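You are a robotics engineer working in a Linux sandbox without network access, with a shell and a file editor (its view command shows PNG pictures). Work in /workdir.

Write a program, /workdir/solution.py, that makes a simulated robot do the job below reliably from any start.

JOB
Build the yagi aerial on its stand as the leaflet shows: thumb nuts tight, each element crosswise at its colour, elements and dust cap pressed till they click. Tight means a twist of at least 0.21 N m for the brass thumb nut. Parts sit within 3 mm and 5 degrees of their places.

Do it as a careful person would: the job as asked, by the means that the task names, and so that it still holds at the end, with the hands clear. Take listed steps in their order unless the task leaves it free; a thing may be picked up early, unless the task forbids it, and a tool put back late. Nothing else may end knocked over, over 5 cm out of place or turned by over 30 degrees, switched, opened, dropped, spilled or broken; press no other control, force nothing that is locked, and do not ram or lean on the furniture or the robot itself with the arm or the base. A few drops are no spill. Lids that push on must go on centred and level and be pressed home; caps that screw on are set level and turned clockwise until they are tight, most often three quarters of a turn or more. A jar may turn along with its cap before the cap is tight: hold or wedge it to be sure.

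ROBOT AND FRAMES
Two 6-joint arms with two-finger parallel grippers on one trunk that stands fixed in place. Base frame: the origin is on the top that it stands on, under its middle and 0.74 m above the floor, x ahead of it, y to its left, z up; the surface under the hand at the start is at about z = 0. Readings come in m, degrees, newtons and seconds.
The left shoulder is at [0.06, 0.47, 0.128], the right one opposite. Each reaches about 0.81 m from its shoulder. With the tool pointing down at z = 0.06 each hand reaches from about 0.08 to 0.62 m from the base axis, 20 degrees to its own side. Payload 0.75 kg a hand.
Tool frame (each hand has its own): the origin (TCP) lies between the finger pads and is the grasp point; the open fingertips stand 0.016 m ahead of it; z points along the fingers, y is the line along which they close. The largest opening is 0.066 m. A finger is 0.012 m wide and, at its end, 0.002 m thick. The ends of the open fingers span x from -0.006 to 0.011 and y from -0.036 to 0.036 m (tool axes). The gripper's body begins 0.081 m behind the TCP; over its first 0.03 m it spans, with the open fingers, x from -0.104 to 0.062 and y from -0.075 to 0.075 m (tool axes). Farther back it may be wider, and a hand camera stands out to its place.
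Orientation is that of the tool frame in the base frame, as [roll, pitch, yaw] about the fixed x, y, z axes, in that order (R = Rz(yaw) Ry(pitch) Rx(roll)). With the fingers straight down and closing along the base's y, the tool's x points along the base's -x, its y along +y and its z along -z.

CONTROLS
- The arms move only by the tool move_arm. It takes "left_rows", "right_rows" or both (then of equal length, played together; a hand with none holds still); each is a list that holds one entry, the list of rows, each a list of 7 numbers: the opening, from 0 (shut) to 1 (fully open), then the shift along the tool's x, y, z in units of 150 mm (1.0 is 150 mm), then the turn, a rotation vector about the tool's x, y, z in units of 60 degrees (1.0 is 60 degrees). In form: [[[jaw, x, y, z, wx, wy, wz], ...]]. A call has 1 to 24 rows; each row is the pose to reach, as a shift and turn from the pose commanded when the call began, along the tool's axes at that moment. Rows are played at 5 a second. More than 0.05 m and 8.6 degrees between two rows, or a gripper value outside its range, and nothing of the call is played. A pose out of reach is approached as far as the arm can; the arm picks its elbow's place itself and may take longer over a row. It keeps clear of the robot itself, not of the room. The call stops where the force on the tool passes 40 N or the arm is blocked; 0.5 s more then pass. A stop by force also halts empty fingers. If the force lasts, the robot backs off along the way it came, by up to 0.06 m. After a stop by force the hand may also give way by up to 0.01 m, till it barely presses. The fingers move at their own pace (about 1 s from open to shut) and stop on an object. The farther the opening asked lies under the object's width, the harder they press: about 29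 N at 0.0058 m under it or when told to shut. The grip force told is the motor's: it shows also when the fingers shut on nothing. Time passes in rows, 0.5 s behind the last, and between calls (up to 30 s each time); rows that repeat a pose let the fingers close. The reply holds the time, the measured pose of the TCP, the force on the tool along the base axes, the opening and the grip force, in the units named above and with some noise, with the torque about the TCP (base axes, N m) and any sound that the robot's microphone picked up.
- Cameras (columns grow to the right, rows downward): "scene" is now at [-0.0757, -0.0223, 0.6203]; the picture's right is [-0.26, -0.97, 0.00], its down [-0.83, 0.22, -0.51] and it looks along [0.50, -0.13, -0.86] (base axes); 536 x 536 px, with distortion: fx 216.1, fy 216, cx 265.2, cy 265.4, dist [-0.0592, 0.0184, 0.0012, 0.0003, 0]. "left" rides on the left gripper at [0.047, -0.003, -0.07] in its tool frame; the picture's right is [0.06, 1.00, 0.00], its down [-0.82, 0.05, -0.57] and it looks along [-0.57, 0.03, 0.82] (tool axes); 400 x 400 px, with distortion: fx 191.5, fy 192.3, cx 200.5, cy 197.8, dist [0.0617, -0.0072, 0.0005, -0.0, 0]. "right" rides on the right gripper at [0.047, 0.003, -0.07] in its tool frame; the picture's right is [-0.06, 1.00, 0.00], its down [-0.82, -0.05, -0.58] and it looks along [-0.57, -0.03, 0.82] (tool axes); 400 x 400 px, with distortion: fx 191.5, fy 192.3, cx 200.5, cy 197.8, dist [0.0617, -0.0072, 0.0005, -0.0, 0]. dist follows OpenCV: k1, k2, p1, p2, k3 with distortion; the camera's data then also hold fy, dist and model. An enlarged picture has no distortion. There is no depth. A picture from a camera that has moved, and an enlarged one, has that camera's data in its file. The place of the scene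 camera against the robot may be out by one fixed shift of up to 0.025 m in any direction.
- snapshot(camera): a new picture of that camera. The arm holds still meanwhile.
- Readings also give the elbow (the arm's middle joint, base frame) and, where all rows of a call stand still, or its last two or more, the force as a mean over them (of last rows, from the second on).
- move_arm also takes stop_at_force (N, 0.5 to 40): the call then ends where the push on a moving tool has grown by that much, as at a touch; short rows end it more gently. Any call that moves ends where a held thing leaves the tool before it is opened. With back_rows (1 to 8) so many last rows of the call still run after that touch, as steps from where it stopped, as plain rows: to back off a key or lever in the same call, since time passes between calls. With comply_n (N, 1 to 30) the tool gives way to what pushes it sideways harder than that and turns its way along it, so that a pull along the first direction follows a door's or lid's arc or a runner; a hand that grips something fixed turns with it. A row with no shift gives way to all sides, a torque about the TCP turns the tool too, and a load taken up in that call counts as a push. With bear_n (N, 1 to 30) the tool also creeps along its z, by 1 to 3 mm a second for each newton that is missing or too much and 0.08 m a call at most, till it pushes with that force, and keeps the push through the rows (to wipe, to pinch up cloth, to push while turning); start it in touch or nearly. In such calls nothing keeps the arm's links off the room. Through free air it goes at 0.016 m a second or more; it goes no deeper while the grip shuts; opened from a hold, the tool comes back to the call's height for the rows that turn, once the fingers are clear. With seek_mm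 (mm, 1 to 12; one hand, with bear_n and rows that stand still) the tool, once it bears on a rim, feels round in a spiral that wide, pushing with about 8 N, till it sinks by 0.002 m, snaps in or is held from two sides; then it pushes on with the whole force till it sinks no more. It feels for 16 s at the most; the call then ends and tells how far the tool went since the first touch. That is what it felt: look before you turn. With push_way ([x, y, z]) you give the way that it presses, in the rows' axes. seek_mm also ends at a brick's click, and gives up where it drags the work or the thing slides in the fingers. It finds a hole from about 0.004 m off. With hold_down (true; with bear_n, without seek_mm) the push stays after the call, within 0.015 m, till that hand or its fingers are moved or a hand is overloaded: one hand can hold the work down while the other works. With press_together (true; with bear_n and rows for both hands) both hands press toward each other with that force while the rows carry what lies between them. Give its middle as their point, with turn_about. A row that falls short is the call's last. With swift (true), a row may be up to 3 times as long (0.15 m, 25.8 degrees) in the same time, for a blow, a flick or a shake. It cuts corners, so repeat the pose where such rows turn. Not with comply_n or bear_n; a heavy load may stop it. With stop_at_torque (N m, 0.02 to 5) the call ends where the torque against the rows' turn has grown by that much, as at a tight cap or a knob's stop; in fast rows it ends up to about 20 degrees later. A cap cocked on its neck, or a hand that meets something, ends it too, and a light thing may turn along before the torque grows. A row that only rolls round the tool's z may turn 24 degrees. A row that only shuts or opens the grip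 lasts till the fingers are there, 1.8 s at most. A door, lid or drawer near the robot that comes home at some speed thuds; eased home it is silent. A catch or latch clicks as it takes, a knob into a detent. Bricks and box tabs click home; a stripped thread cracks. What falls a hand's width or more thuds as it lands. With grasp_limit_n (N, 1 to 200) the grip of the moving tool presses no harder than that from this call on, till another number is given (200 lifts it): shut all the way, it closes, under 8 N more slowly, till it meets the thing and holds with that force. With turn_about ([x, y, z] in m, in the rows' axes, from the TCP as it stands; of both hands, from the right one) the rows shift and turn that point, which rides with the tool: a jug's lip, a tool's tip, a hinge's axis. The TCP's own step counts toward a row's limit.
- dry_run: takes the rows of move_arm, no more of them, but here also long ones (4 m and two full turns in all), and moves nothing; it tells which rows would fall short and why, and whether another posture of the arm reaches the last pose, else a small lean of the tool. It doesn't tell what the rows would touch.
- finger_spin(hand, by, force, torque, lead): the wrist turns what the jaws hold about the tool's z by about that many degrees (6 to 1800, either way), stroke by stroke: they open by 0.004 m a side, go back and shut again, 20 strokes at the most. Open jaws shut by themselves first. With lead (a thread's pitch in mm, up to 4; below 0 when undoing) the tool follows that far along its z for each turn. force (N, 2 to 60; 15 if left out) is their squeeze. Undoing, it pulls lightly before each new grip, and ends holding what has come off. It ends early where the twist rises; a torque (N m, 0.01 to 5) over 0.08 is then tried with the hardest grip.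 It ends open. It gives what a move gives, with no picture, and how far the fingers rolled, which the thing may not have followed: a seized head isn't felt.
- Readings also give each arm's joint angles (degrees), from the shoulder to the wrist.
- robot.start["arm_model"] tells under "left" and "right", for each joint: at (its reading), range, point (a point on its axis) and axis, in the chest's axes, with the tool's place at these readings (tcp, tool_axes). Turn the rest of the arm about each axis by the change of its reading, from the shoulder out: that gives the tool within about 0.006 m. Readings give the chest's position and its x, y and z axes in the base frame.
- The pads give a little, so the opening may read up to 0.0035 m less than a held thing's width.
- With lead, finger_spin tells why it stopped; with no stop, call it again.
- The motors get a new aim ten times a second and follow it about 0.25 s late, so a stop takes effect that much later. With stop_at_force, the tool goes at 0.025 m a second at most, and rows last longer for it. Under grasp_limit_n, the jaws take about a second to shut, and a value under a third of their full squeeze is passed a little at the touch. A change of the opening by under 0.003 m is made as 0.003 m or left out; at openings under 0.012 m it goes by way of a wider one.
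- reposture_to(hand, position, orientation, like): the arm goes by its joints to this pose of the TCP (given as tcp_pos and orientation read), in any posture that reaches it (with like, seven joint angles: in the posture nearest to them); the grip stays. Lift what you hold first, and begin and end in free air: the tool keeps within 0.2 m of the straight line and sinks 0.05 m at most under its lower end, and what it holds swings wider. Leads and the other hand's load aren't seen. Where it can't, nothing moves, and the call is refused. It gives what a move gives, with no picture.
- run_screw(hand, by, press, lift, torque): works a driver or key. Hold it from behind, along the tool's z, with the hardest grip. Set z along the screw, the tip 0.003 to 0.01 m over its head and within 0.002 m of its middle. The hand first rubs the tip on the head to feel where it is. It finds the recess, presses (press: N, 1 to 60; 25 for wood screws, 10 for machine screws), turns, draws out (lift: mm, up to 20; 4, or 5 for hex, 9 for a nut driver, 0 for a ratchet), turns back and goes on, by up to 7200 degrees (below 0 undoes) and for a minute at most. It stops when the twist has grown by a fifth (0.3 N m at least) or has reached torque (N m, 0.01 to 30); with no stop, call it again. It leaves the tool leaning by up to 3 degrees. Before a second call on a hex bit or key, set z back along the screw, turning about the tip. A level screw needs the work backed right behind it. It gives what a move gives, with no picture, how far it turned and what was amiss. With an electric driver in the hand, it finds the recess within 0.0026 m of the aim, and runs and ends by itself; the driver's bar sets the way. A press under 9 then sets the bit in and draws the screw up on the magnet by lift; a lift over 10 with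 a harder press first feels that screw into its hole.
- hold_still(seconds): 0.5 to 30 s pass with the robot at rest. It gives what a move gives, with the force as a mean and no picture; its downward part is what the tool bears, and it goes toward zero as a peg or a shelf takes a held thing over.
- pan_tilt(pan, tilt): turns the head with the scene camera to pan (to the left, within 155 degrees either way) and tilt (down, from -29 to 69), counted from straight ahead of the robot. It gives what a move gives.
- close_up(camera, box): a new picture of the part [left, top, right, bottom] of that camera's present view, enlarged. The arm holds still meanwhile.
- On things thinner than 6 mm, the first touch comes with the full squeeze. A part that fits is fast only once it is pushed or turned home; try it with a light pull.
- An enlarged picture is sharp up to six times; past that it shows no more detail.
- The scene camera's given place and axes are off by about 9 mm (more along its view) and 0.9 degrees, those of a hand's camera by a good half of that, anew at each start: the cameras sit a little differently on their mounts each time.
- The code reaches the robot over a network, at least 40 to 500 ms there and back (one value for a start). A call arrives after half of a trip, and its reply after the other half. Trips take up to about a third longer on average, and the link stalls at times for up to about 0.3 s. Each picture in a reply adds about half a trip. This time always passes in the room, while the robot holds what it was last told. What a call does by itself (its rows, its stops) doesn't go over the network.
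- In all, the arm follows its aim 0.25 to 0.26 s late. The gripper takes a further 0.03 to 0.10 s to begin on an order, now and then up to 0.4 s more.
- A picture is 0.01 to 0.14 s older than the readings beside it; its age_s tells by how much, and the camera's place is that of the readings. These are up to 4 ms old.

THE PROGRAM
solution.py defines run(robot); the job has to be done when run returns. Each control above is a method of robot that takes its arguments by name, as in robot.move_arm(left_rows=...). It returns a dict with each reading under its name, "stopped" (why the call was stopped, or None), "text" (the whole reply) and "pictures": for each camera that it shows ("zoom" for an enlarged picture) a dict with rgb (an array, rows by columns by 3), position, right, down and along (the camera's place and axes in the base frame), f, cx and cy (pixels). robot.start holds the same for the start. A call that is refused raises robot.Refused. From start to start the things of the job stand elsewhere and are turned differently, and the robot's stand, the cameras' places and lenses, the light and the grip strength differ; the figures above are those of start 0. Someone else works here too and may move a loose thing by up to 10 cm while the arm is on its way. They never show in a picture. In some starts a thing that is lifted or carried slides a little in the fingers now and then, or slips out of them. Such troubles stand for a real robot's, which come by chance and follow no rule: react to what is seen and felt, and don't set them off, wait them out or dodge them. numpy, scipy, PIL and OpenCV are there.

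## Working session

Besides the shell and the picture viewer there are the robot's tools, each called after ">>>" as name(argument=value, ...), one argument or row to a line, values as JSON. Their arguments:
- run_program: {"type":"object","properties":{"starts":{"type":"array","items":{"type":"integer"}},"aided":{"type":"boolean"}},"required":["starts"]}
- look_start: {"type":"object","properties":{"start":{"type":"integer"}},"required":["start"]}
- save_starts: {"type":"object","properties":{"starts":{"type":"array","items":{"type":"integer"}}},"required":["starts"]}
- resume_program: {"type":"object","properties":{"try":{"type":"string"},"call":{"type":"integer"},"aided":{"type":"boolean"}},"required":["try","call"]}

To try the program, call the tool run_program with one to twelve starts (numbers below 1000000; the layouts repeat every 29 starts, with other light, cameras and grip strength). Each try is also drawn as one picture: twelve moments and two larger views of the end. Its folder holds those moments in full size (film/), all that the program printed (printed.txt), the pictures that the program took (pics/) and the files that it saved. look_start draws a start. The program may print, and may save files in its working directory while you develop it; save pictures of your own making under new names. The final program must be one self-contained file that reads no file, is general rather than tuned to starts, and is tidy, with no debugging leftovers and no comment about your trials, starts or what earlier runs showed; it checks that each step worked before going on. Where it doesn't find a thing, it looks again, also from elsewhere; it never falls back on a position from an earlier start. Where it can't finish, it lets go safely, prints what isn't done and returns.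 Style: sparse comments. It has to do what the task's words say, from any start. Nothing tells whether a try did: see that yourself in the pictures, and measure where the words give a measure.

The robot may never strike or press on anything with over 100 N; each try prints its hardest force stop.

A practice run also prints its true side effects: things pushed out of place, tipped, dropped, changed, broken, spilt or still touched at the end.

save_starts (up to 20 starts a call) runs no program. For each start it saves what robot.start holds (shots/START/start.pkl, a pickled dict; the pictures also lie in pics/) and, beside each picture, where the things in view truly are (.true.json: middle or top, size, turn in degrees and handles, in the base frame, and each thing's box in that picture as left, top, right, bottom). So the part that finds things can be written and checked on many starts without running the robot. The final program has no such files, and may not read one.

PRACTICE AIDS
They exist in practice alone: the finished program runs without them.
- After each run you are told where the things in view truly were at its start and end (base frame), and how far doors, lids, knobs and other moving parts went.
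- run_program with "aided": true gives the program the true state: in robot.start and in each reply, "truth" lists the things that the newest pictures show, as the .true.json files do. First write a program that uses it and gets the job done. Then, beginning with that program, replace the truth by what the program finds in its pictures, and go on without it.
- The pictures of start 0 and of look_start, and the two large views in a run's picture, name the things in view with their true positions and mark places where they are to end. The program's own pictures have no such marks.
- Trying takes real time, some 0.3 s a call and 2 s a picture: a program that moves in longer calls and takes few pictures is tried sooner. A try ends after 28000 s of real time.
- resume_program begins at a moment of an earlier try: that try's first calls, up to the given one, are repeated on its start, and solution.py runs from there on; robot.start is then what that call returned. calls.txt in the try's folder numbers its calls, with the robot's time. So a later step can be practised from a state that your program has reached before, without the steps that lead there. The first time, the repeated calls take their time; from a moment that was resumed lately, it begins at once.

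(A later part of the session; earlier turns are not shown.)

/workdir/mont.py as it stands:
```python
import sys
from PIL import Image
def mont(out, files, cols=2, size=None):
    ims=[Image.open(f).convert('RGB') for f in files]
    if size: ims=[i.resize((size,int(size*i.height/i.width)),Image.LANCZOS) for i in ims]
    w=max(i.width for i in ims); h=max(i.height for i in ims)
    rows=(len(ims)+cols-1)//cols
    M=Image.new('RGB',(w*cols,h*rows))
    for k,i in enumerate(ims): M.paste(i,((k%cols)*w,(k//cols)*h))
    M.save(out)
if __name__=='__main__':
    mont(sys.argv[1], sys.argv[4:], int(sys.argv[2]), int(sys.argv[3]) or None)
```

View /workdir/v/a.png

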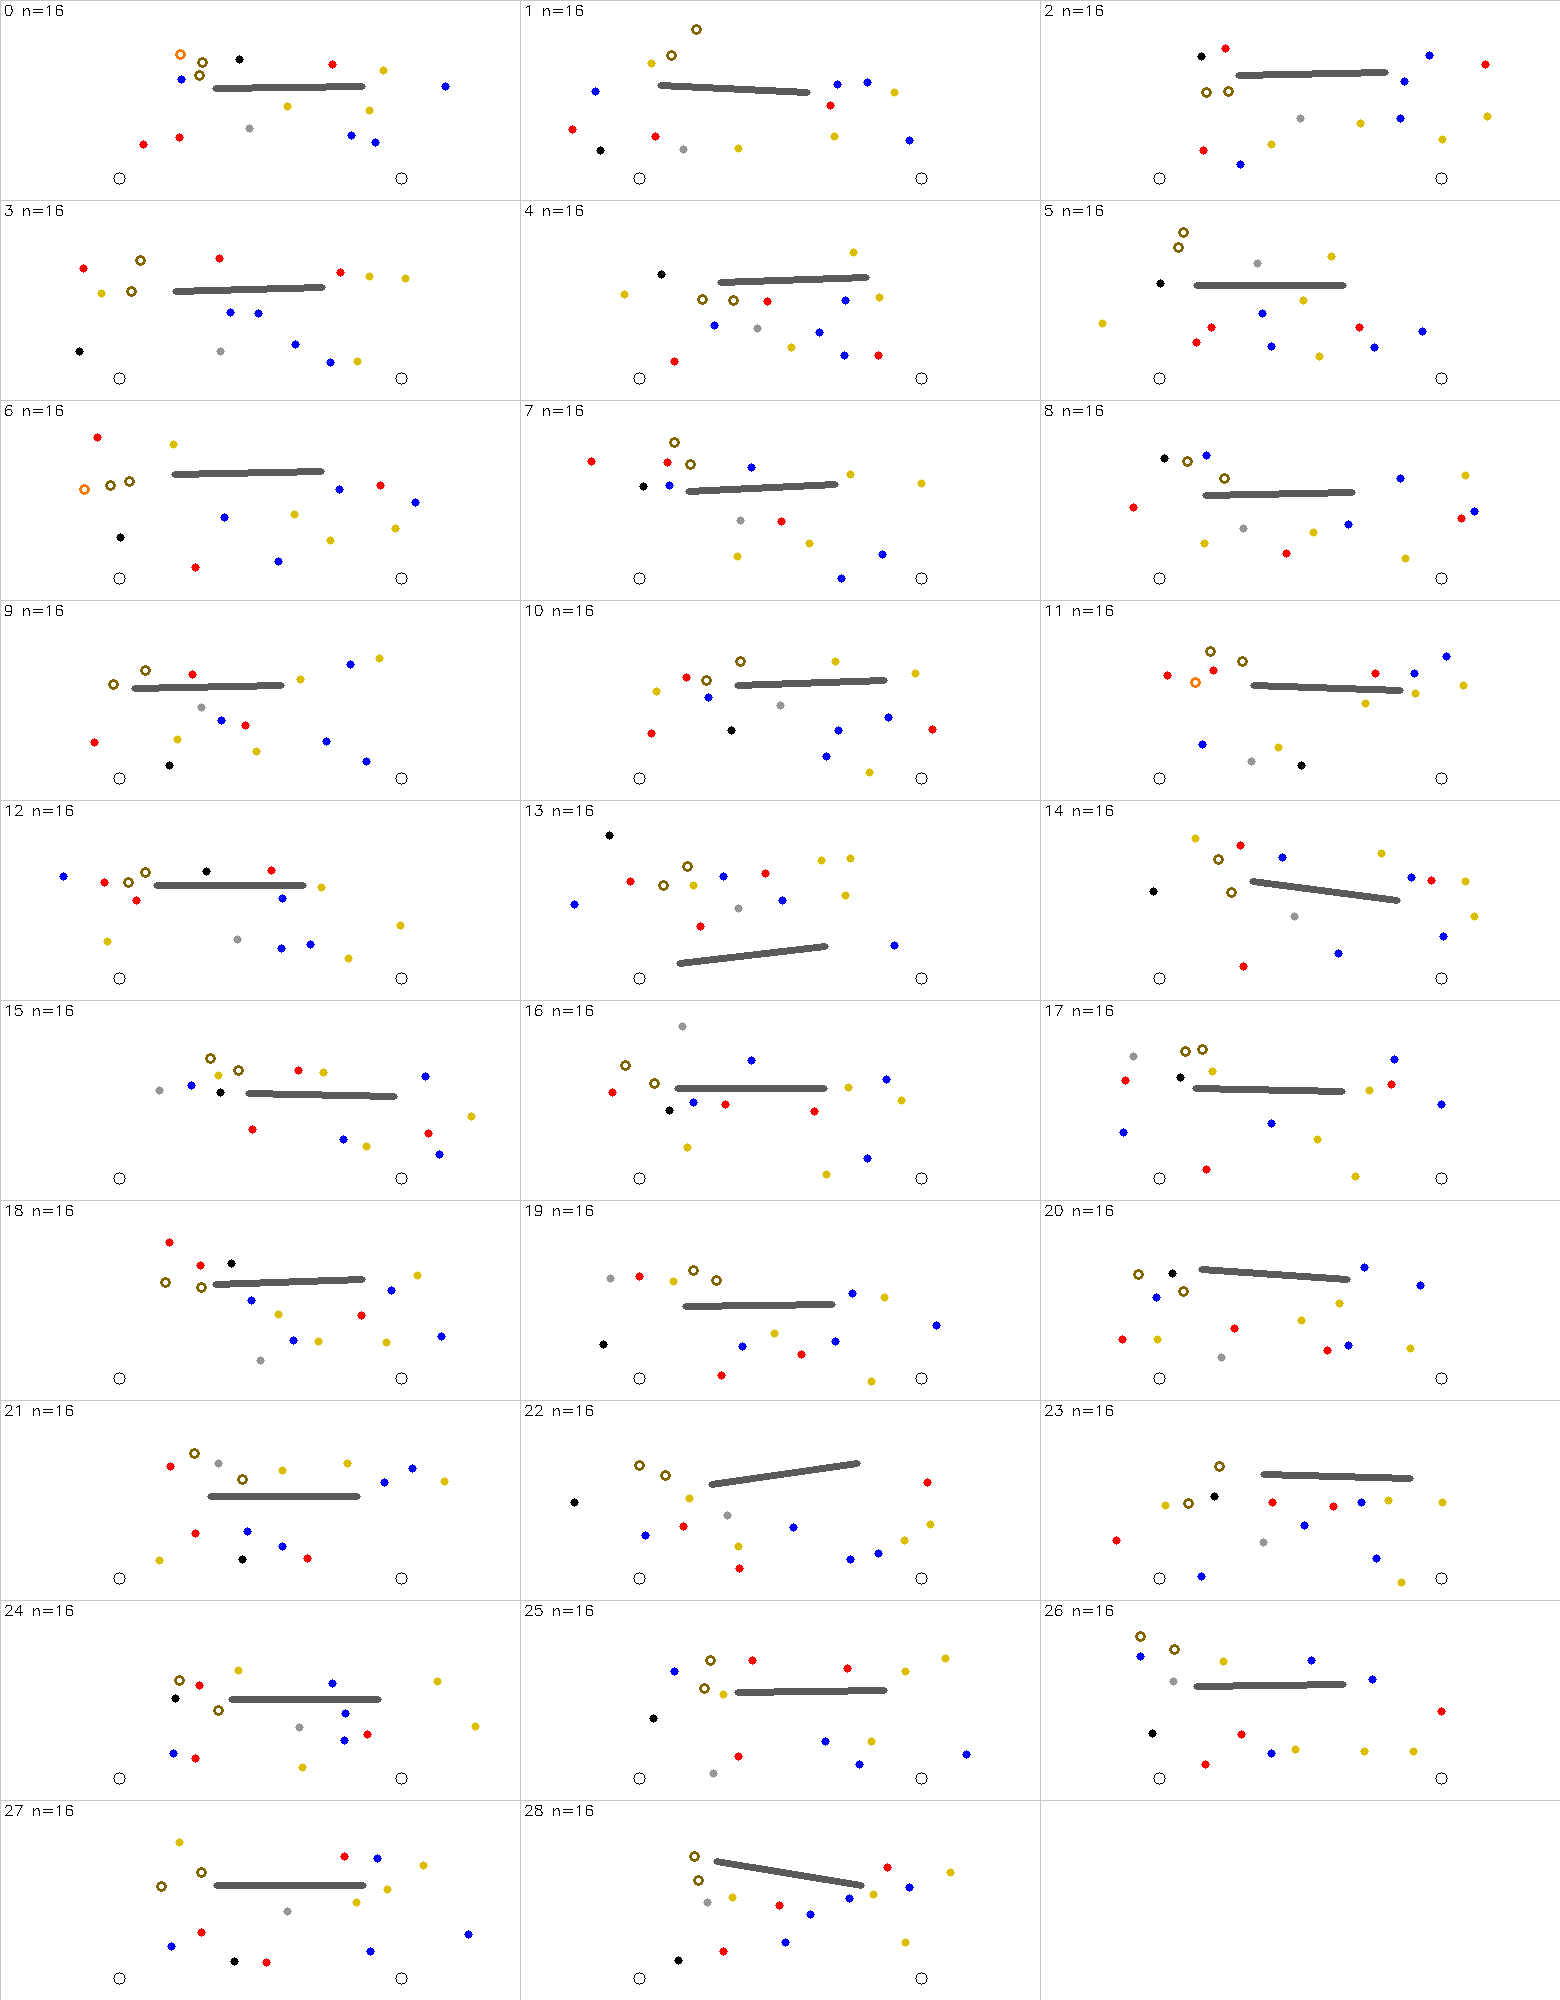

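```bash
cd /workdir; cat > common.py <<'EOF'
import numpy as np, cv2, pickle, json
def project(p, P):
    P=np.asarray(P,float); d=P-p['position']
    z=d@p['along']; x=d@p['right']/z; y=d@p['down']/z
    if 'dist' in p:
        k1,k2,p1,p2,k3=p['dist']; r=x*x+y*y; g=1+r*(k1+r*(k2+r*k3))
        x,y=x*g+2*p1*x*y+p2*(r+2*x*x), y*g+p1*(r+2*y*y)+2*p2*x*y
    return np.stack([p['cx']+p['f']*x,p['cy']+p.get('fy',p['f'])*y],-1)
def ortho(p,z=0,x0=0.0,x1=0.75,y0=-0.8,y1=0.8,res=0.002):
    xs=np.arange(x1,x0,-res); ys=np.arange(y1,y0,-res)
    X,Y=np.meshgrid(xs,ys,indexing='ij')
    uv=project(p,np.stack([X,Y,X*0+z],-1)).astype(np.float32)
    return cv2.remap(p['rgb'],uv[...,0],uv[...,1],cv2.INTER_CUBIC)
def start(s): return pickle.load(open(f'/workdir/shots/{s}/start.pkl','rb'))
EOF
python3 -c "
from common import *
from PIL import Image
for name,ss in (('a',[2,6,8,13,23,22,28,16]),):
    ims=[]
    for s in ss:
        o=ortho(start(s)['pictures']['scene']); cv2.putText(o,str(s),(5,25),0,1,(255,255,0),2); ims.append(o)
    M=np.vstack([np.hstack(ims[i:i+2]) for i in range(0,len(ims),2)])
    Image.fromarray(M).save(f'v/{name}.png')
"
```

```text
(no output)
```

View /workdir/v/a.png

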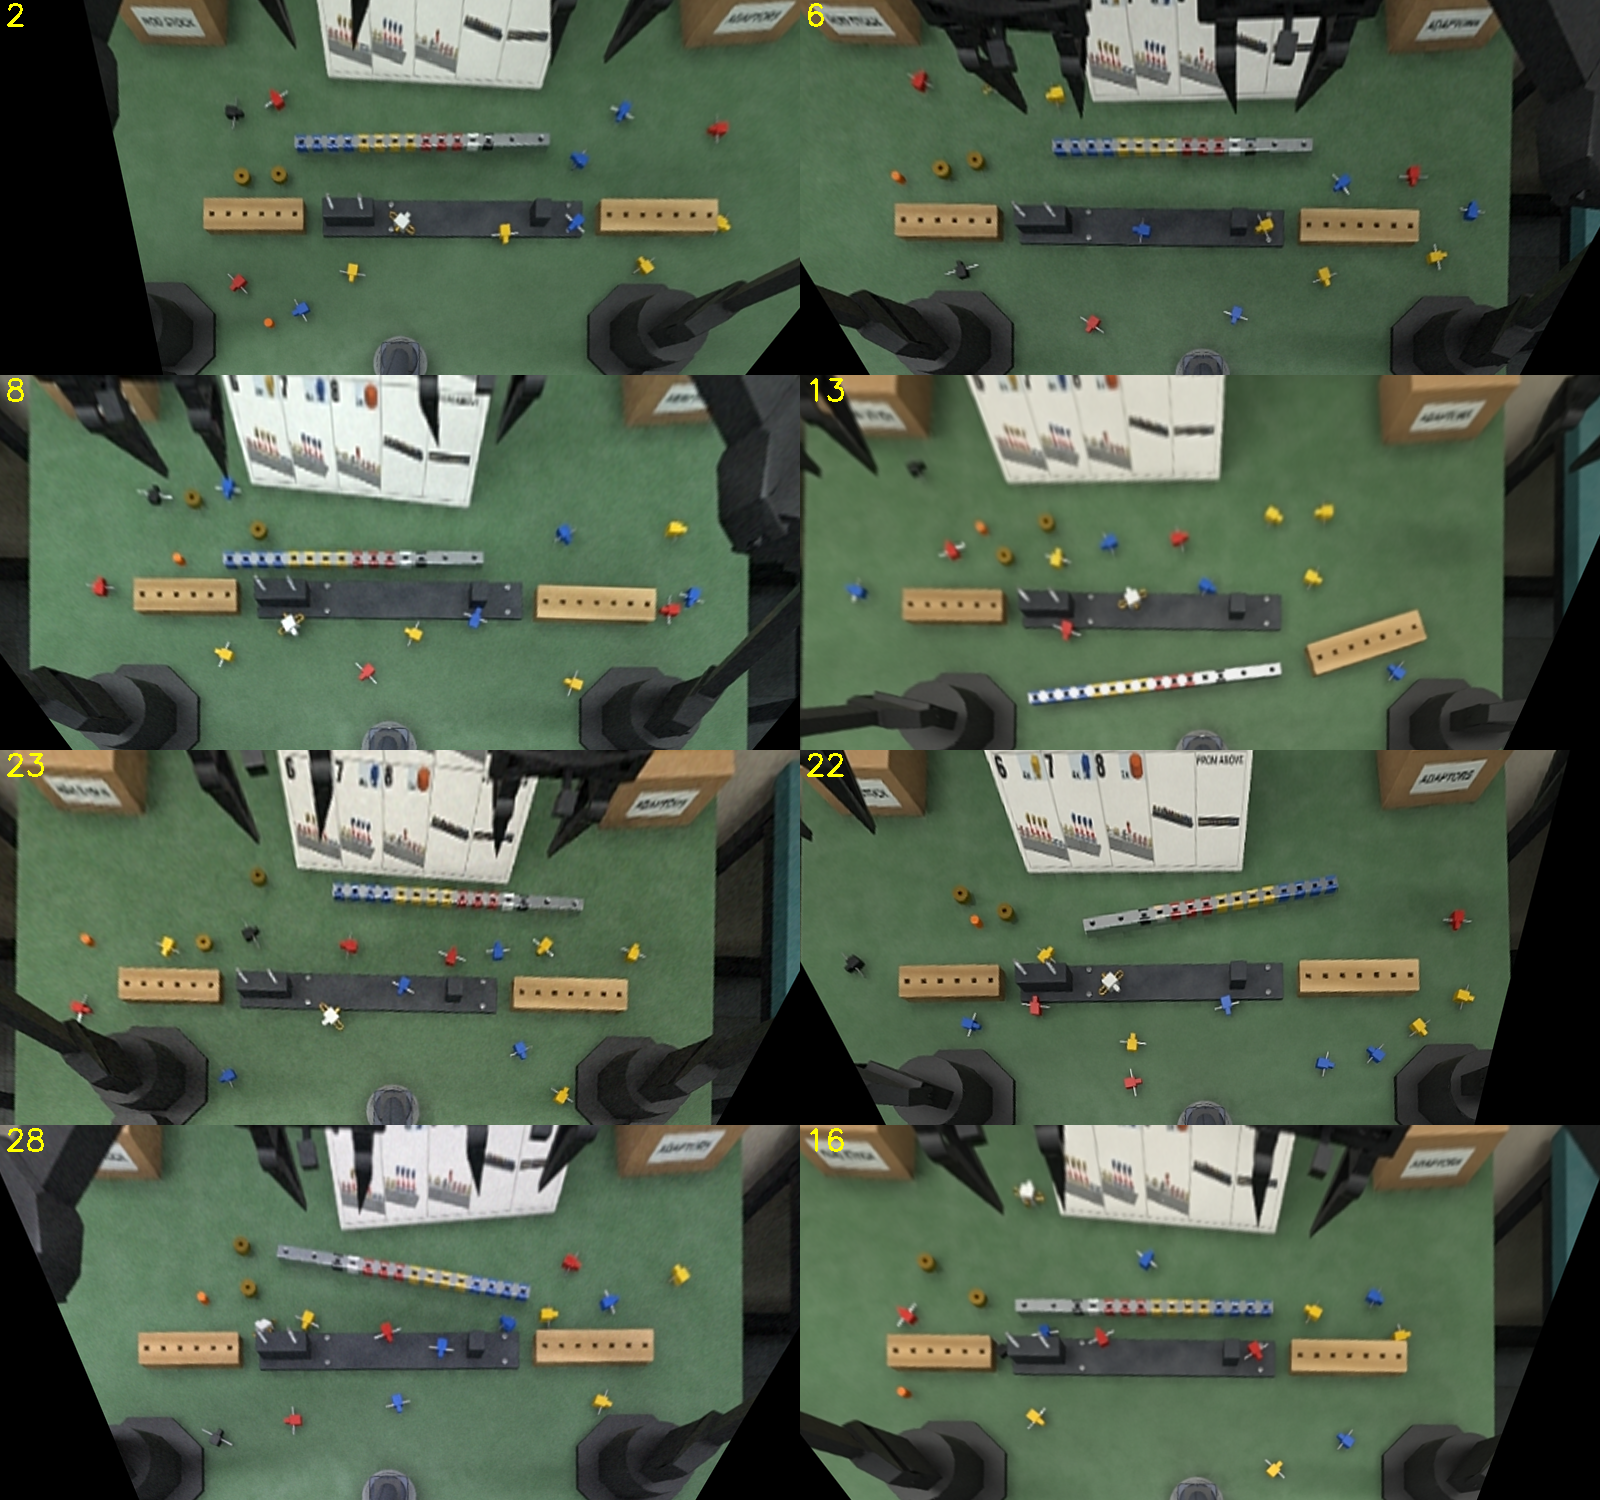

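```bash
cd /workdir; cat > solution.py <<'EOF'
import numpy as np, time, pickle
from PIL import Image
from scipy.spatial.transform import Rotation as Rot
def pose(r,h):
    return np.array(r[h+'_tcp_pos']), Rot.from_euler('xyz',r[h+'_orientation'],degrees=True).as_matrix()
def down(yaw=0,tilt=0):
    return (Rot.from_euler('z',yaw,degrees=True)*Rot.from_matrix(np.diag([-1.,1,-1]))*Rot.from_euler('y',tilt,degrees=True)).as_matrix()
def run(robot):
    cmd={h:pose(robot.start,h) for h in('left','right')}
    def go(h,p,R,jaw=1,n=None,hold=0,**kw):
        p0,R0=cmd[h]; d=R0.T@(np.array(p)-p0); w=Rot.from_matrix(R0.T@R).as_rotvec()
        n=n or int(max(np.linalg.norm(d)/.04,np.degrees(np.linalg.norm(w))/8))+1
        rows=[[jaw,*(d*min(k,n)/n/.15),*(np.degrees(w)*min(k,n)/n/60)] for k in range(1,n+1+hold)]
        t=time.time()
        r=robot.move_arm(**{h+'_rows':[[[float(v) for v in x] for x in rows]]},**kw)
        cmd[h]=(np.array(p,float),R)
        q,Q=pose(r,h)
        print(h,'t',r['clock'],'real %.1f'%(time.time()-t),'err',np.round((q-p)*1e3,1),np.round(np.degrees(Rot.from_matrix(Q@R.T).as_rotvec()),1),'F',r[h+'_wrist_force'],r['stopped'],list(r['pictures']),r[h+'_joint angles'])
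        return r
    def z(name, box, cam='scene'):
        t=time.time()
        r = robot.close_up(camera=cam, box=box)
        p = r['pictures']['zoom']
        print(name,'real %.1f'%(time.time()-t),p['rgb'].shape)
        Image.fromarray(p['rgb']).save(name+'.png'); pickle.dump(p,open(name+'.pkl','wb'))
    r=go('left',[.3,.15,.2],down(0)); print(r['text'])
    z('g0',[130,110,330,310])
    r=go('left',[.3,.15,.2],down(90))
    z('g1',[130,110,330,310])
    r=go('left',[.3,.15,.12],down(90,45))
    z('g2',[100,110,330,340])
    r=go('left',[.3,.15,.12],down(90,-45))
    z('g3',[100,110,330,340])
    r=go('left',[.3,.3,.12],down(0))
    for d in ([1,0,0],[1,0,0],[1,0,0],[1,0,0],[-1,0,0],[-1,0,0],[-1,0,0],[-1,0,0],[0,1,0],[0,1,0],[0,1,0],[0,-1,0],[0,-1,0],[0,-1,0],[0,0,1],[0,0,1],[0,0,1],[0,0,-1],[0,0,-1],[0,0,-1]):
        r=go('left',cmd['left'][0]+np.array(d)*.002,down(0))
    z('h0',[0,0,400,400],'left')
    r=go('left',cmd['left'][0],down(0),jaw=0)
    z('h1',[100,80,300,280],'left')
    r=robot.hold_still(seconds=2); print(r['text'])
EOF
```

```text
(no output)
```

>>> run_program(
  starts=[1],
  aided=true,
)

```text
start 1: the program ran to its end; ended at 43 s after 33 calls; force stops 0; side effects: none; picture: runs/005_start1/film.png
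truly, at the start (base frame, m): aerial boom middle [0.378, 0.154, 0.01], turned -93.0 degrees; brass thumb nut middle [0.59, 0.279, 0.008], turned -62.0 degrees; brass thumb nut middle [0.498, 0.361, 0.008], turned -172.0 degrees; black reflector middle [0.158, 0.598, 0.006], turned -76.0 degrees; white dipole middle [0.162, 0.323, 0.008], turned -70.0 degrees; red director middle [0.208, 0.415, 0.006], turned 176.0 degrees; red director middle [0.234, 0.693, 0.006], turned 52.0 degrees; red director middle [0.32, -0.168, 0.009], turned 89.0 degrees; yellow director middle [0.47, 0.429, 0.006], turned 30.0 degrees; yellow director middle [0.166, 0.137, 0.006], turned -71.0 degrees; yellow director middle [0.366, -0.38, 0.006], turned 125.0 degrees; yellow director middle [0.208, -0.182, 0.006], turned -28.0 degrees; blue director middle [0.371, 0.616, 0.006], turned -164.0 degrees; blue director middle [0.395, -0.193, 0.006], turned 93.0 degrees; blue director middle [0.195, -0.432, 0.006], turned 70.0 degrees; blue director middle [0.401, -0.291, 0.006], turned 29.0 degrees
truly, at the end (base frame, m): aerial boom middle [0.378, 0.154, 0.01], turned -93.0 degrees; brass thumb nut middle [0.59, 0.279, 0.008], turned -62.0 degrees; brass thumb nut middle [0.498, 0.361, 0.008], turned -172.0 degrees; black reflector middle [0.158, 0.598, 0.006], turned -76.0 degrees; white dipole middle [0.162, 0.323, 0.008], turned -70.0 degrees; red director middle [0.208, 0.415, 0.006], turned 176.0 degrees; red director middle [0.234, 0.693, 0.006], turned 52.0 degrees; red director middle [0.32, -0.168, 0.009], turned 89.0 degrees; yellow director middle [0.47, 0.429, 0.006], turned 30.0 degrees; yellow director middle [0.166, 0.137, 0.006], turned -71.0 degrees; yellow director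 middle [0.366, -0.38, 0.006], turned 125.0 degrees; yellow director middle [0.208, -0.182, 0.006], turned -28.0 degrees; blue director middle [0.371, 0.616, 0.006], turned -164.0 degrees; blue director middle [0.395, -0.193, 0.006], turned 93.0 degrees; blue director middle [0.195, -0.432, 0.006], turned 70.0 degrees; blue director middle [0.401, -0.291, 0.006], turned 29.0 degrees
35.2]
left t 25.5 real 0.5 err [ 1.6 -2.5 -3.6] [0.3 0.6 0.2] F [8.3, -6.2, 0.1] None [] [35.1, -7.1, 0.0, 120.0, 0.1, 67.8, 35.2]
left t 26.5 real 0.5 err [ 2.2 -2.9 -3.2] [0.3 0.6 0.2] F [8.6, -6.8, -1.5] None [] [34.8, -7.3, 0.0, 120.2, 0.1, 67.8, 34.9]
left t 27.5 real 0.5 err [ 1.8 -2.5 -3.4] [0.3 0.6 0.2] F [9.2, -7.1, -0.9] None [] [34.5, -7.5, 0.0, 120.5, 0.1, 67.8, 34.6]
left t 28.5 real 0.5 err [ 1.4 -0.5 -3.5] [0.4 0.6 0.2] F [6.7, -3.1, -0.2] None [] [34.6, -7.5, 0.0, 120.5, 0.1, 67.8, 34.7]
left t 29.5 real 0.8 err [ 0.3  0.2 -3.5] [0.4 0.6 0.2] F [3.6, -1.7, -1.5] None [] [34.9, -7.6, 0.0, 120.5, 0.1, 67.8, 35.0]
left t 30.6 real 0.5 err [-0.3  1.3 -3.3] [0.4 0.6 0.2] F [0.8, 0.8, -2.2] None [] [35.1, -7.6, 0.0, 120.5, 0.1, 67.8, 35.2]
left t 31.6 real 0.4 err [-1.3  1.3 -5.2] [0.5 0.8 0.2] F [-2.2, 2.7, -4.9] None [] [35.2, -7.6, 0.0, 120.5, 0.1, 68.0, 35.3]
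left t 32.5 real 0.5 err [-1.7  1.1 -6. ] [0.6 0.9 0.1] F [-1.0, 2.1, -5.5] None [] [35.3, -7.6, 0.0, 120.3, 0.1, 68.5, 35.4]
left t 33.5 real 0.5 err [-1.5  0.8 -6.8] [0.7 1.  0.1] F [-0.7, 0.8, -7.0] None [] [35.3, -7.6, 0.0, 120.0, 0.1, 68.9, 35.4]
left t 34.5 real 0.5 err [-1.   0.5 -4.5] [0.6 0.9 0.1] F [2.4, -1.8, -0.4] None [] [35.3, -7.7, 0.0, 120.0, 0.1, 68.8, 35.4]
left t 35.5 real 0.8 err [-0.2  0.  -2.3] [0.4 0.6 0.1] F [2.4, -3.3, 0.6] None [] [35.3, -7.7, 0.0, 120.0, 0.1, 68.4, 35.4]
left t 36.5 real 0.5 err [ 0.7 -0.7 -0.4] [0.2 0.3 0.1] F [4.9, -3.0, 2.6] None [] [35.3, -7.7, 0.0, 120.0, 0.1, 68.1, 35.4]
h0 real 0.5 (400, 400, 3)
left t 39.2 real 1.0 err [ 1.3  0.  -1.1] [0.1 0.2 0.1] F [4.3, -1.8, 1.1] None [] [35.2, -7.7, 0.0, 120.2, 0.1, 67.8, 35.2]
h1 real 0.5 (400, 400, 3)
clock: 42.5
left_tcp_pos: [0.3009, 0.3002, 0.1187]
left_orientation: [179.9, -0.2, 180.0]
left_wrist_force: [3.2, -1.6, 1.9]
left_mean force: [3.81, -2.17, 0.83]
left_torque: [-0.05, 0.08, 0.0]
left_gripper_width: 0.0
left_finger_force: 22.9
left_joint angles: [35.2, -7.7, 0.0, 120.3, 0.1, 67.8, 35.2]
left_elbow: [0.075, 0.459, 0.433]
right_tcp_pos: [0.3964, -0.4696, 0.2044]
right_orientation: [179.9, -0.6, -179.8]
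right_wrist_force: [0.2, 0.4, -0.6]
right_mean force: [-0.13, 0.04, 0.19]
right_torque: [-0.05, -0.01, 0.02]
right_gripper_width: 0.066
right_finger_force: 0.0
right_joint angles: [0.0, -3.8, 0.0, 99.0, 0.1, 85.4, -0.2]
right_elbow: [0.1001, -0.4701, 0.4309]
chest position: [0.0, -0.0001, 0.1281]
chest axes: [[1.0, 0.0, 0.0], [0.0, 1.0, 0.0], [0.0, 0.0, 1.0]]
head pan, tilt: [7.6, 51.4]
```

```bash
cd /workdir; grep -E "^left t|real" runs/005_start1/printed.txt | head -20 | cut -c1-170; python3 mont.py v/a.png 3 0 runs/005_start1/{g0,g1,g2,g3,h0,h1}.png
```

```text
left t 1.9 real 1.0 err [0.3 3.1 3.3] [-0.  -0.2 -0.1] F [-2.9, 5.7, -0.8] None [] [52.9, 7.4, 0.0, 85.4, -0.1, 87.1, 52.8]
g0 real 0.7 (536, 536, 3)
left t 5.9 real 1.7 err [-0.5  0.4  0.6] [ 0.1 -0.1 -0.3] F [-3.1, 3.7, -1.6] None [] [53.2, 7.8, 0.0, 85.4, -0.1, 86.8, 142.9]
g1 real 0.8 (536, 536, 3)
left t 8.5 real 1.2 err [ 0.1 -1.6 -1. ] [ 0.5  0.1 -0.8] F [4.2, -2.8, 1.4] None [] [36.9, -1.1, 0.0, 125.0, 57.5, 42.3, 86.3]
g2 real 0.7 (536, 536, 3)
left t 12.2 real 1.5 err [0.6 1.1 0.1] [-0.3 -0.   0.4] F [-6.2, 13.7, -1.5] None [] [62.3, 36.8, 0.0, 66.8, -21.0, 116.0, 150.1]
g3 real 0.8 (536, 536, 3)
left t 16.2 real 1.7 err [ 1.1 -2.  -3.9] [0.4 0.5 0.1] F [7.6, -7.3, -0.2] None [] [35.5, -7.0, 0.0, 120.0, 0.0, 67.8, 35.5]
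left t 17.2 real 0.4 err [-0.2 -0.7 -3.8] [0.2 0.7 0.1] F [3.1, -2.8, -0.9] None [] [35.1, -7.0, 0.0, 120.0, 0.3, 67.8, 35.1]
left t 18.2 real 0.5 err [-1.1  0.5 -3.8] [0.2 0.7 0.2] F [-0.2, -1.0, -3.3] None [] [34.7, -7.0, 0.0, 120.0, 0.3, 67.8, 34.8]
left t 19.3 real 0.7 err [-2.1  1.6 -3.4] [0.2 0.6 0.1] F [-3.9, 1.5, -4.4] None [] [34.5, -7.0, 0.0, 119.9, 0.3, 67.8, 34.4]
left t 20.3 real 0.5 err [-3.1  1.7 -2.8] [0.1 0.5 0.1] F [-5.4, 3.0, -3.2] None [] [34.3, -7.0, 0.0, 119.8, 0.3, 67.8, 34.3]
left t 21.4 real 0.5 err [-0.5  1.7 -2.1] [-0.   0.5  0.1] F [-1.3, 1.9, -3.2] None [] [34.3, -7.0, 0.0, 119.7, 0.3, 67.8, 34.2]
left t 22.4 real 0.5 err [ 0.5  0.  -2.3] [0.1 0.3 0.2] F [1.4, -0.5, -1.3] None [] [34.7, -7.1, 0.0, 119.7, 0.1, 67.8, 34.8]
left t 23.4 real 0.5 err [ 2.1 -0.7 -2.2] [0.2 0.3 0.2] F [5.6, -3.0, -0.1] None [] [34.9, -7.1, 0.0, 119.7, 0.1, 67.8, 35.0]
left t 24.4 real 0.8 err [ 2.1 -0.8 -3.2] [0.3 0.5 0.2] F [7.9, -4.0, -0.3] None [] [35.1, -7.1, 0.0, 119.9, 0.1, 67.8, 35.2]
left t 25.5 real 0.5 err [ 1.6 -2.5 -3.6] [0.3 0.6 0.2] F [8.3, -6.2, 0.1] None [] [35.1, -7.1, 0.0, 120.0, 0.1, 67.8, 35.2]
left t 26.5 real 0.5 err [ 2.2 -2.9 -3.2] [0.3 0.6 0.2] F [8.6, -6.8, -1.5] None [] [34.8, -7.3, 0.0, 120.2, 0.1, 67.8, 34.9]
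left t 27.5 real 0.5 err [ 1.8 -2.5 -3.4] [0.3 0.6 0.2] F [9.2, -7.1, -0.9] None [] [34.5, -7.5, 0.0, 120.5, 0.1, 67.8, 34.6]
```

View /workdir/v/a.png

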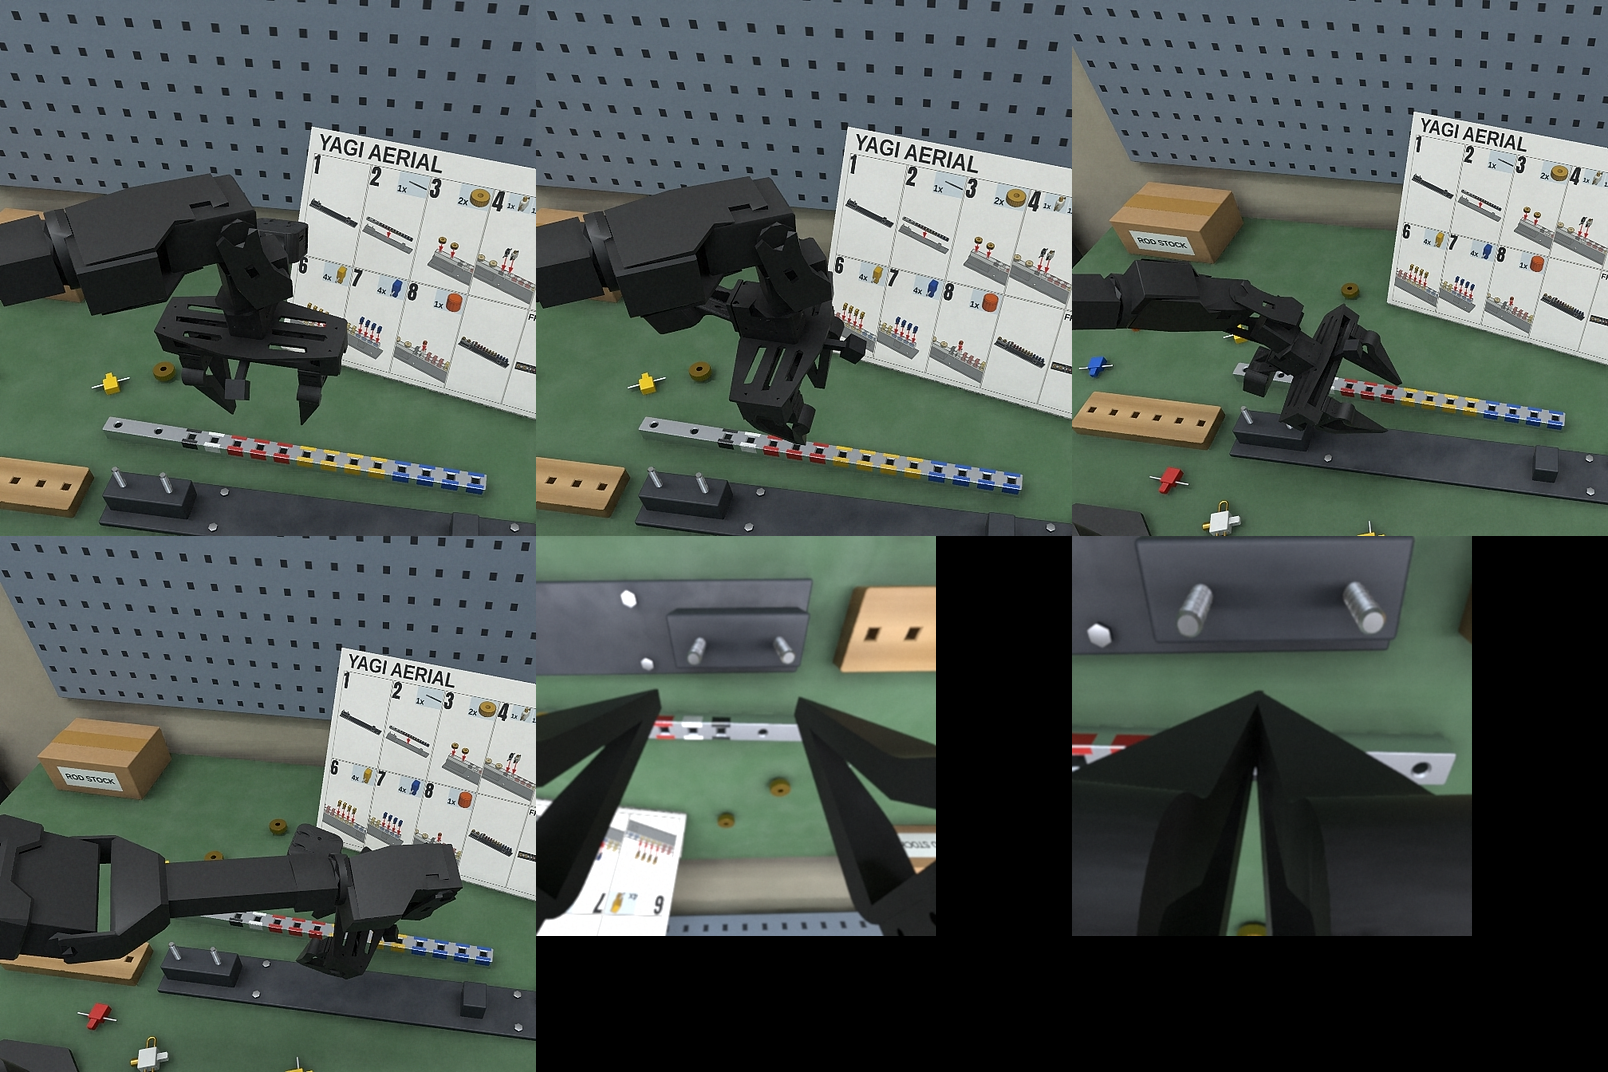

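```bash
mkdir -p /workdir/src; cd /workdir; cat > src/a_kin.py <<'EOF'
import math
import numpy as np
import cv2
from scipy.spatial.transform import Rotation
from scipy.optimize import least_squares

RAD = math.pi / 180
EX, EY, EZ = np.eye(3)


def rot(v):
    return cv2.Rodrigues(np.asarray(v, float).reshape(3, 1))[0]


def rotvec(R):
    return Rotation.from_matrix(R).as_rotvec()


def rx(a):
    c, s = math.cos(a), math.sin(a)
    return np.array([[1, 0, 0], [0, c, -s], [0, s, c]])


def ry(a):
    c, s = math.cos(a), math.sin(a)
    return np.array([[c, 0, s], [0, 1, 0], [-s, 0, c]])


def rz(a):
    c, s = math.cos(a), math.sin(a)
    return np.array([[c, -s, 0], [s, c, 0], [0, 0, 1]])


def frame(p=(0, 0, 0), R=None):
    T = np.eye(4)
    T[:3, 3] = p
    if R is not None:
        T[:3, :3] = R
    return T


def inv(T):
    return frame(-T[:3, :3].T @ T[:3, 3], T[:3, :3].T)


def apply(T, P):
    return np.asarray(P, float) @ T[:3, :3].T + T[:3, 3]


def shifted(T, d):
    return frame(T[:3, 3] + d, T[:3, :3])


def nudged(T, x):
    """T after a shift x[:3] and a turn x[3:] about its own origin, both in outer axes."""
    return frame(T[:3, 3] + x[:3], rot(x[3:6]) @ T[:3, :3])


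def between(A, B):
    return np.r_[B[:3, 3] - A[:3, 3], rotvec(B[:3, :3] @ A[:3, :3].T)]


def unit(v):
    return v / (np.linalg.norm(v) + 1e-12)


def wrap(a):
    return (a + math.pi) % (2 * math.pi) - math.pi


def heading(v):
    return math.atan2(v[1], v[0])


def pointing(yaw, lean=0.0):
    """Tool axes, fingers down; the camera looks toward yaw. lean > 0 swings the fingers that way too."""
    return rz(yaw) @ np.diag([-1.0, 1, -1]) @ ry(-lean)


class Chain:
    """Six-joint arm with a spherical wrist, sized from the robot's arm model."""
    FLANGE = np.array([[0, 0, 1.0], [0, 1, 0], [-1, 0, 0]])
    USED = [0, 1, 3, 4, 5, 6]

    def __init__(self, model, chest):
        pts = np.array(model['point'])
        self.side = 1.0 if model['axis'][0][2] > 0 else -1.0
        self.base = pts[1] + chest
        upper = pts[3] - pts[1]
        self.l1 = np.linalg.norm(upper)
        self.l2 = np.linalg.norm(pts[5] - pts[3])
        self.l3 = np.linalg.norm(np.array(model['tcp']) - pts[5])
        self.crook = math.atan2(0.05955, 0.3)
        self.lo, self.hi = np.array(model['range'])[self.USED].T * RAD

    def links(self, q):
        s = self.side
        R1 = rz(s * q[0])
        R2 = R1 @ ry(q[1] + self.crook)
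        elbow = self.base + R2[:, 2] * self.l1
        R3 = R1 @ ry(q[1] + q[2] - math.pi / 2)
        wrist = elbow + R3[:, 0] * self.l2
        R4 = R3 @ rx(s * q[3])
        R5 = R4 @ ry(q[4])
        T = frame(wrist + R5[:, 0] * self.l3, R5 @ rx(s * q[5]) @ self.FLANGE)
        axes = np.array([s * EZ, R1[:, 1], R1[:, 1], s * R3[:, 0], R4[:, 1], s * R5[:, 0]])
        return T, np.array([self.base, self.base, elbow, wrist, wrist, wrist]), axes

    def fk(self, q):
        return self.links(q)[0]

    def jacobian(self, q):
        T, pts, axes = self.links(q)
        return np.hstack([np.cross(axes, T[:3, 3] - pts), axes]).T

    def ik(self, T, margin=0.0):
        """Joint angles with the elbow up and the wrist bent downward, or None."""
        w = T[:3, 3] - T[:3, 2] * self.l3 - self.base
        r, d = math.hypot(w[0], w[1]), np.linalg.norm(w)
        c = (self.l1 ** 2 + self.l2 ** 2 - d * d) / (2 * self.l1 * self.l2)
        if abs(c) > 0.999:
            return None
        inner = math.acos(c)
        upper = math.atan2(r, w[2]) - math.asin(self.l2 * math.sin(inner) / d)
        head = math.atan2(w[1], w[0])
        q1 = upper - self.crook
        q2 = math.pi - inner + self.crook
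        M = (rz(head) @ ry(q1 + q2 - math.pi / 2)).T @ T[:3, :3] @ self.FLANGE.T
        q = np.array([self.side * head, q1, q2, self.side * math.atan2(M[1, 0], -M[2, 0]),
                      math.acos(np.clip(M[0, 0], -1, 1)), self.side * math.atan2(M[0, 1], M[0, 2])])
        if np.any(q < self.lo + margin) or np.any(q > self.hi - margin):
            return None
        return q


def tool_pose(reply, hand):
    R = Rotation.from_euler('xyz', reply[hand + '_orientation'], degrees=True).as_matrix()
    return frame(reply[hand + '_tcp_pos'], R)
EOF
cat > t.py <<'EOF'
exec(open('src/a_kin.py').read())
from common import start
np.set_printoptions(precision=3,suppress=True,linewidth=150)
for s in (0,1,2,5,9):
    d=start(s)
    print(d['chest position'],d['chest axes'][0], d['head pan, tilt'], d['pictures']['scene']['position'],d['pictures']['scene']['f'],d['pictures']['left']['f'],d['pictures']['scene']['rgb'].shape,d['pictures']['left']['rgb'].shape)
    for h in ('left','right'):
        c=Chain(d['arm_model'][h],np.array(d['chest position']))
        T=tool_pose(d,h); q=c.ik(T)
        p=d['pictures'][h]; C=frame(p['position'],np.c_[p['right'],p['down'],p['along']]); X=inv(T)@C
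        print(' ',h,c.l1.round(4),c.l2.round(4),c.l3.round(4),q/RAD-np.array(d[h+'_joint angles'])[c.USED],np.abs(c.fk(q)-T).max()<1e-9,X[:3,3]*1e3,rotvec(X[:3,:3])/RAD)
EOF
python3 t.py
```

```text
[-0.0002, 0.0, 0.1281] [1.0, 0.0004, 0.0] [-14.8, 59.0] [-0.076 -0.022  0.62 ] 216.1 191.5 (536, 536, 3) (400, 400, 3)
  left 0.3059 0.3 0.1997 [-0.075 -0.007  0.081 -0.062 -0.055  0.014] True [ 47.397  -3.256 -71.109] [-27.955 -26.284  83.664]
  right 0.3058 0.3 0.1997 [-0.03   0.009 -0.036 -0.054 -0.009 -0.028] True [ 47.292   2.286 -70.989] [-26.769 -28.43   90.224]
[0.0, -0.0001, 0.1281] [1.0, 0.0, 0.0] [7.6, 51.4] [-0.062  0.013  0.633] 229.6 191.5 (536, 536, 3) (400, 400, 3)
  left 0.3059 0.3 0.1997 [ 0.017 -0.022  0.103 -0.071 -0.061  0.088] True [ 47.479  -2.645 -71.167] [-28.136 -26.47   83.681]
  right 0.3058 0.3 0.1998 [ 0.011 -0.043  0.006 -0.001 -0.064  0.119] True [ 47.535   3.139 -71.012] [-27.047 -28.556  90.235]
[0.0002, 0.0, 0.128] [1.0, 0.0, 0.0] [-13.3, 60.2] [-0.077 -0.02   0.618] 289.1 191.5 (536, 536, 3) (400, 400, 3)
  left 0.3059 0.3001 0.1997 [ 0.021 -0.074  0.183 -0.045 -0.129  0.039] True [ 47.122  -2.955 -71.126] [-28.044 -26.413  83.687]
  right 0.3059 0.3 0.1997 [ 0.023 -0.026  0.082 -0.049 -0.092  0.018] True [ 46.89    2.787 -70.796] [-26.767 -28.482  90.262]
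[-0.0, -0.0, 0.128] [1.0, 0.0, 0.0] [9.2, 58.4] [-0.073  0.014  0.621] 213.5 191.5 (536, 536, 3) (400, 400, 3)
  left 0.3059 0.2999 0.1997 [-0.033 -0.026 -0.012 -0.105 -0.088  0.039] True [ 46.065  -2.792 -69.687] [-28.039 -26.543  83.645]
  right 0.3059 0.3 0.1997 [ 0.018 -0.035  0.085  0.002 -0.05   0.118] True [ 46.92    2.319 -70.393] [-26.851 -28.529  90.18 ]
[0.0001, 0.0001, 0.1281] [1.0, 0.0004, 0.0] [9.7, 63.2] [-0.081  0.013  0.614] 245.0 191.5 (536, 536, 3) (400, 400, 3)
  left 0.3059 0.3 0.1998 [ 0.074 -0.078  0.114 -0.056 -0.072  0.084] True [ 47.597  -2.304 -71.087] [-27.977 -26.411  83.666]
  right 0.3059 0.3 0.1997 [ 0.021 -0.206  0.352 -0.052 -0.186 -0.006] True [ 47.158   3.099 -70.797] [-26.756 -28.481  90.248]
```

```bash
cd /workdir; cat > src/x1.py <<'EOF'
import pickle
def run(robot):
    np.set_printoptions(precision=2,suppress=True,linewidth=150)
    h='right'
    c=Chain(robot.start['arm_model'][h],np.array(robot.start['chest position']))
    st={'cmd':tool_pose(robot.start,h)}
    log=[]
    def play(Ts,jaw=1,**kw):
        for i in range(0,len(Ts),24):
            I=inv(st['cmd']); rows=[]
            for T in Ts[i:i+24]:
                D=I@T; rows.append([jaw]+[float(v) for v in np.r_[D[:3,3]/.15,rotvec(D[:3,:3])/RAD/60]])
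            r=robot.move_arm(**{h+'_rows':[rows]},**kw); st['cmd']=Ts[i:i+24][-1]
        return r
    def goq(q,n=None):
        q0=c.ik(st['cmd']); n=n or int(np.abs(q-q0).max()/RAD/4)+1
        return play([c.fk(q0+(q-q0)*k/n) for k in range(1,n+1)])
    def rec(tag,r,pic=True):
        q=c.ik(st['cmd']); m=c.ik(tool_pose(r,h))
        p=robot.snapshot(camera=h)['pictures'][h] if pic else None
        log.append(dict(tag=tag,q=q,m=m,r={k:v for k,v in r.items() if k not in('text','pictures')},p=p))
        print(tag,r['clock'],(m-q)/RAD,r[h+'_wrist_force'],r[h+'_torque'])
    q0=c.ik(frame([.3,-.12,.13],pointing(20*RAD)))
    print(q0/RAD)
    rec('go',goq(q0))
    for k in range(4): rec('hold',robot.hold_still(seconds=2))
    for j,d in enumerate([.25,.25,.25,.6,.4,.6]):
        q=q0.copy()
        for s in [1]*5+[-1]*10+[1]*5:
            q[j]+=s*d*RAD
            rec(f'j{j}',goq(q))
    pickle.dump(log,open('log.pkl','wb'))
EOF
cat src/a_kin.py src/x1.py > solution.py
```

```text
(no output)
```

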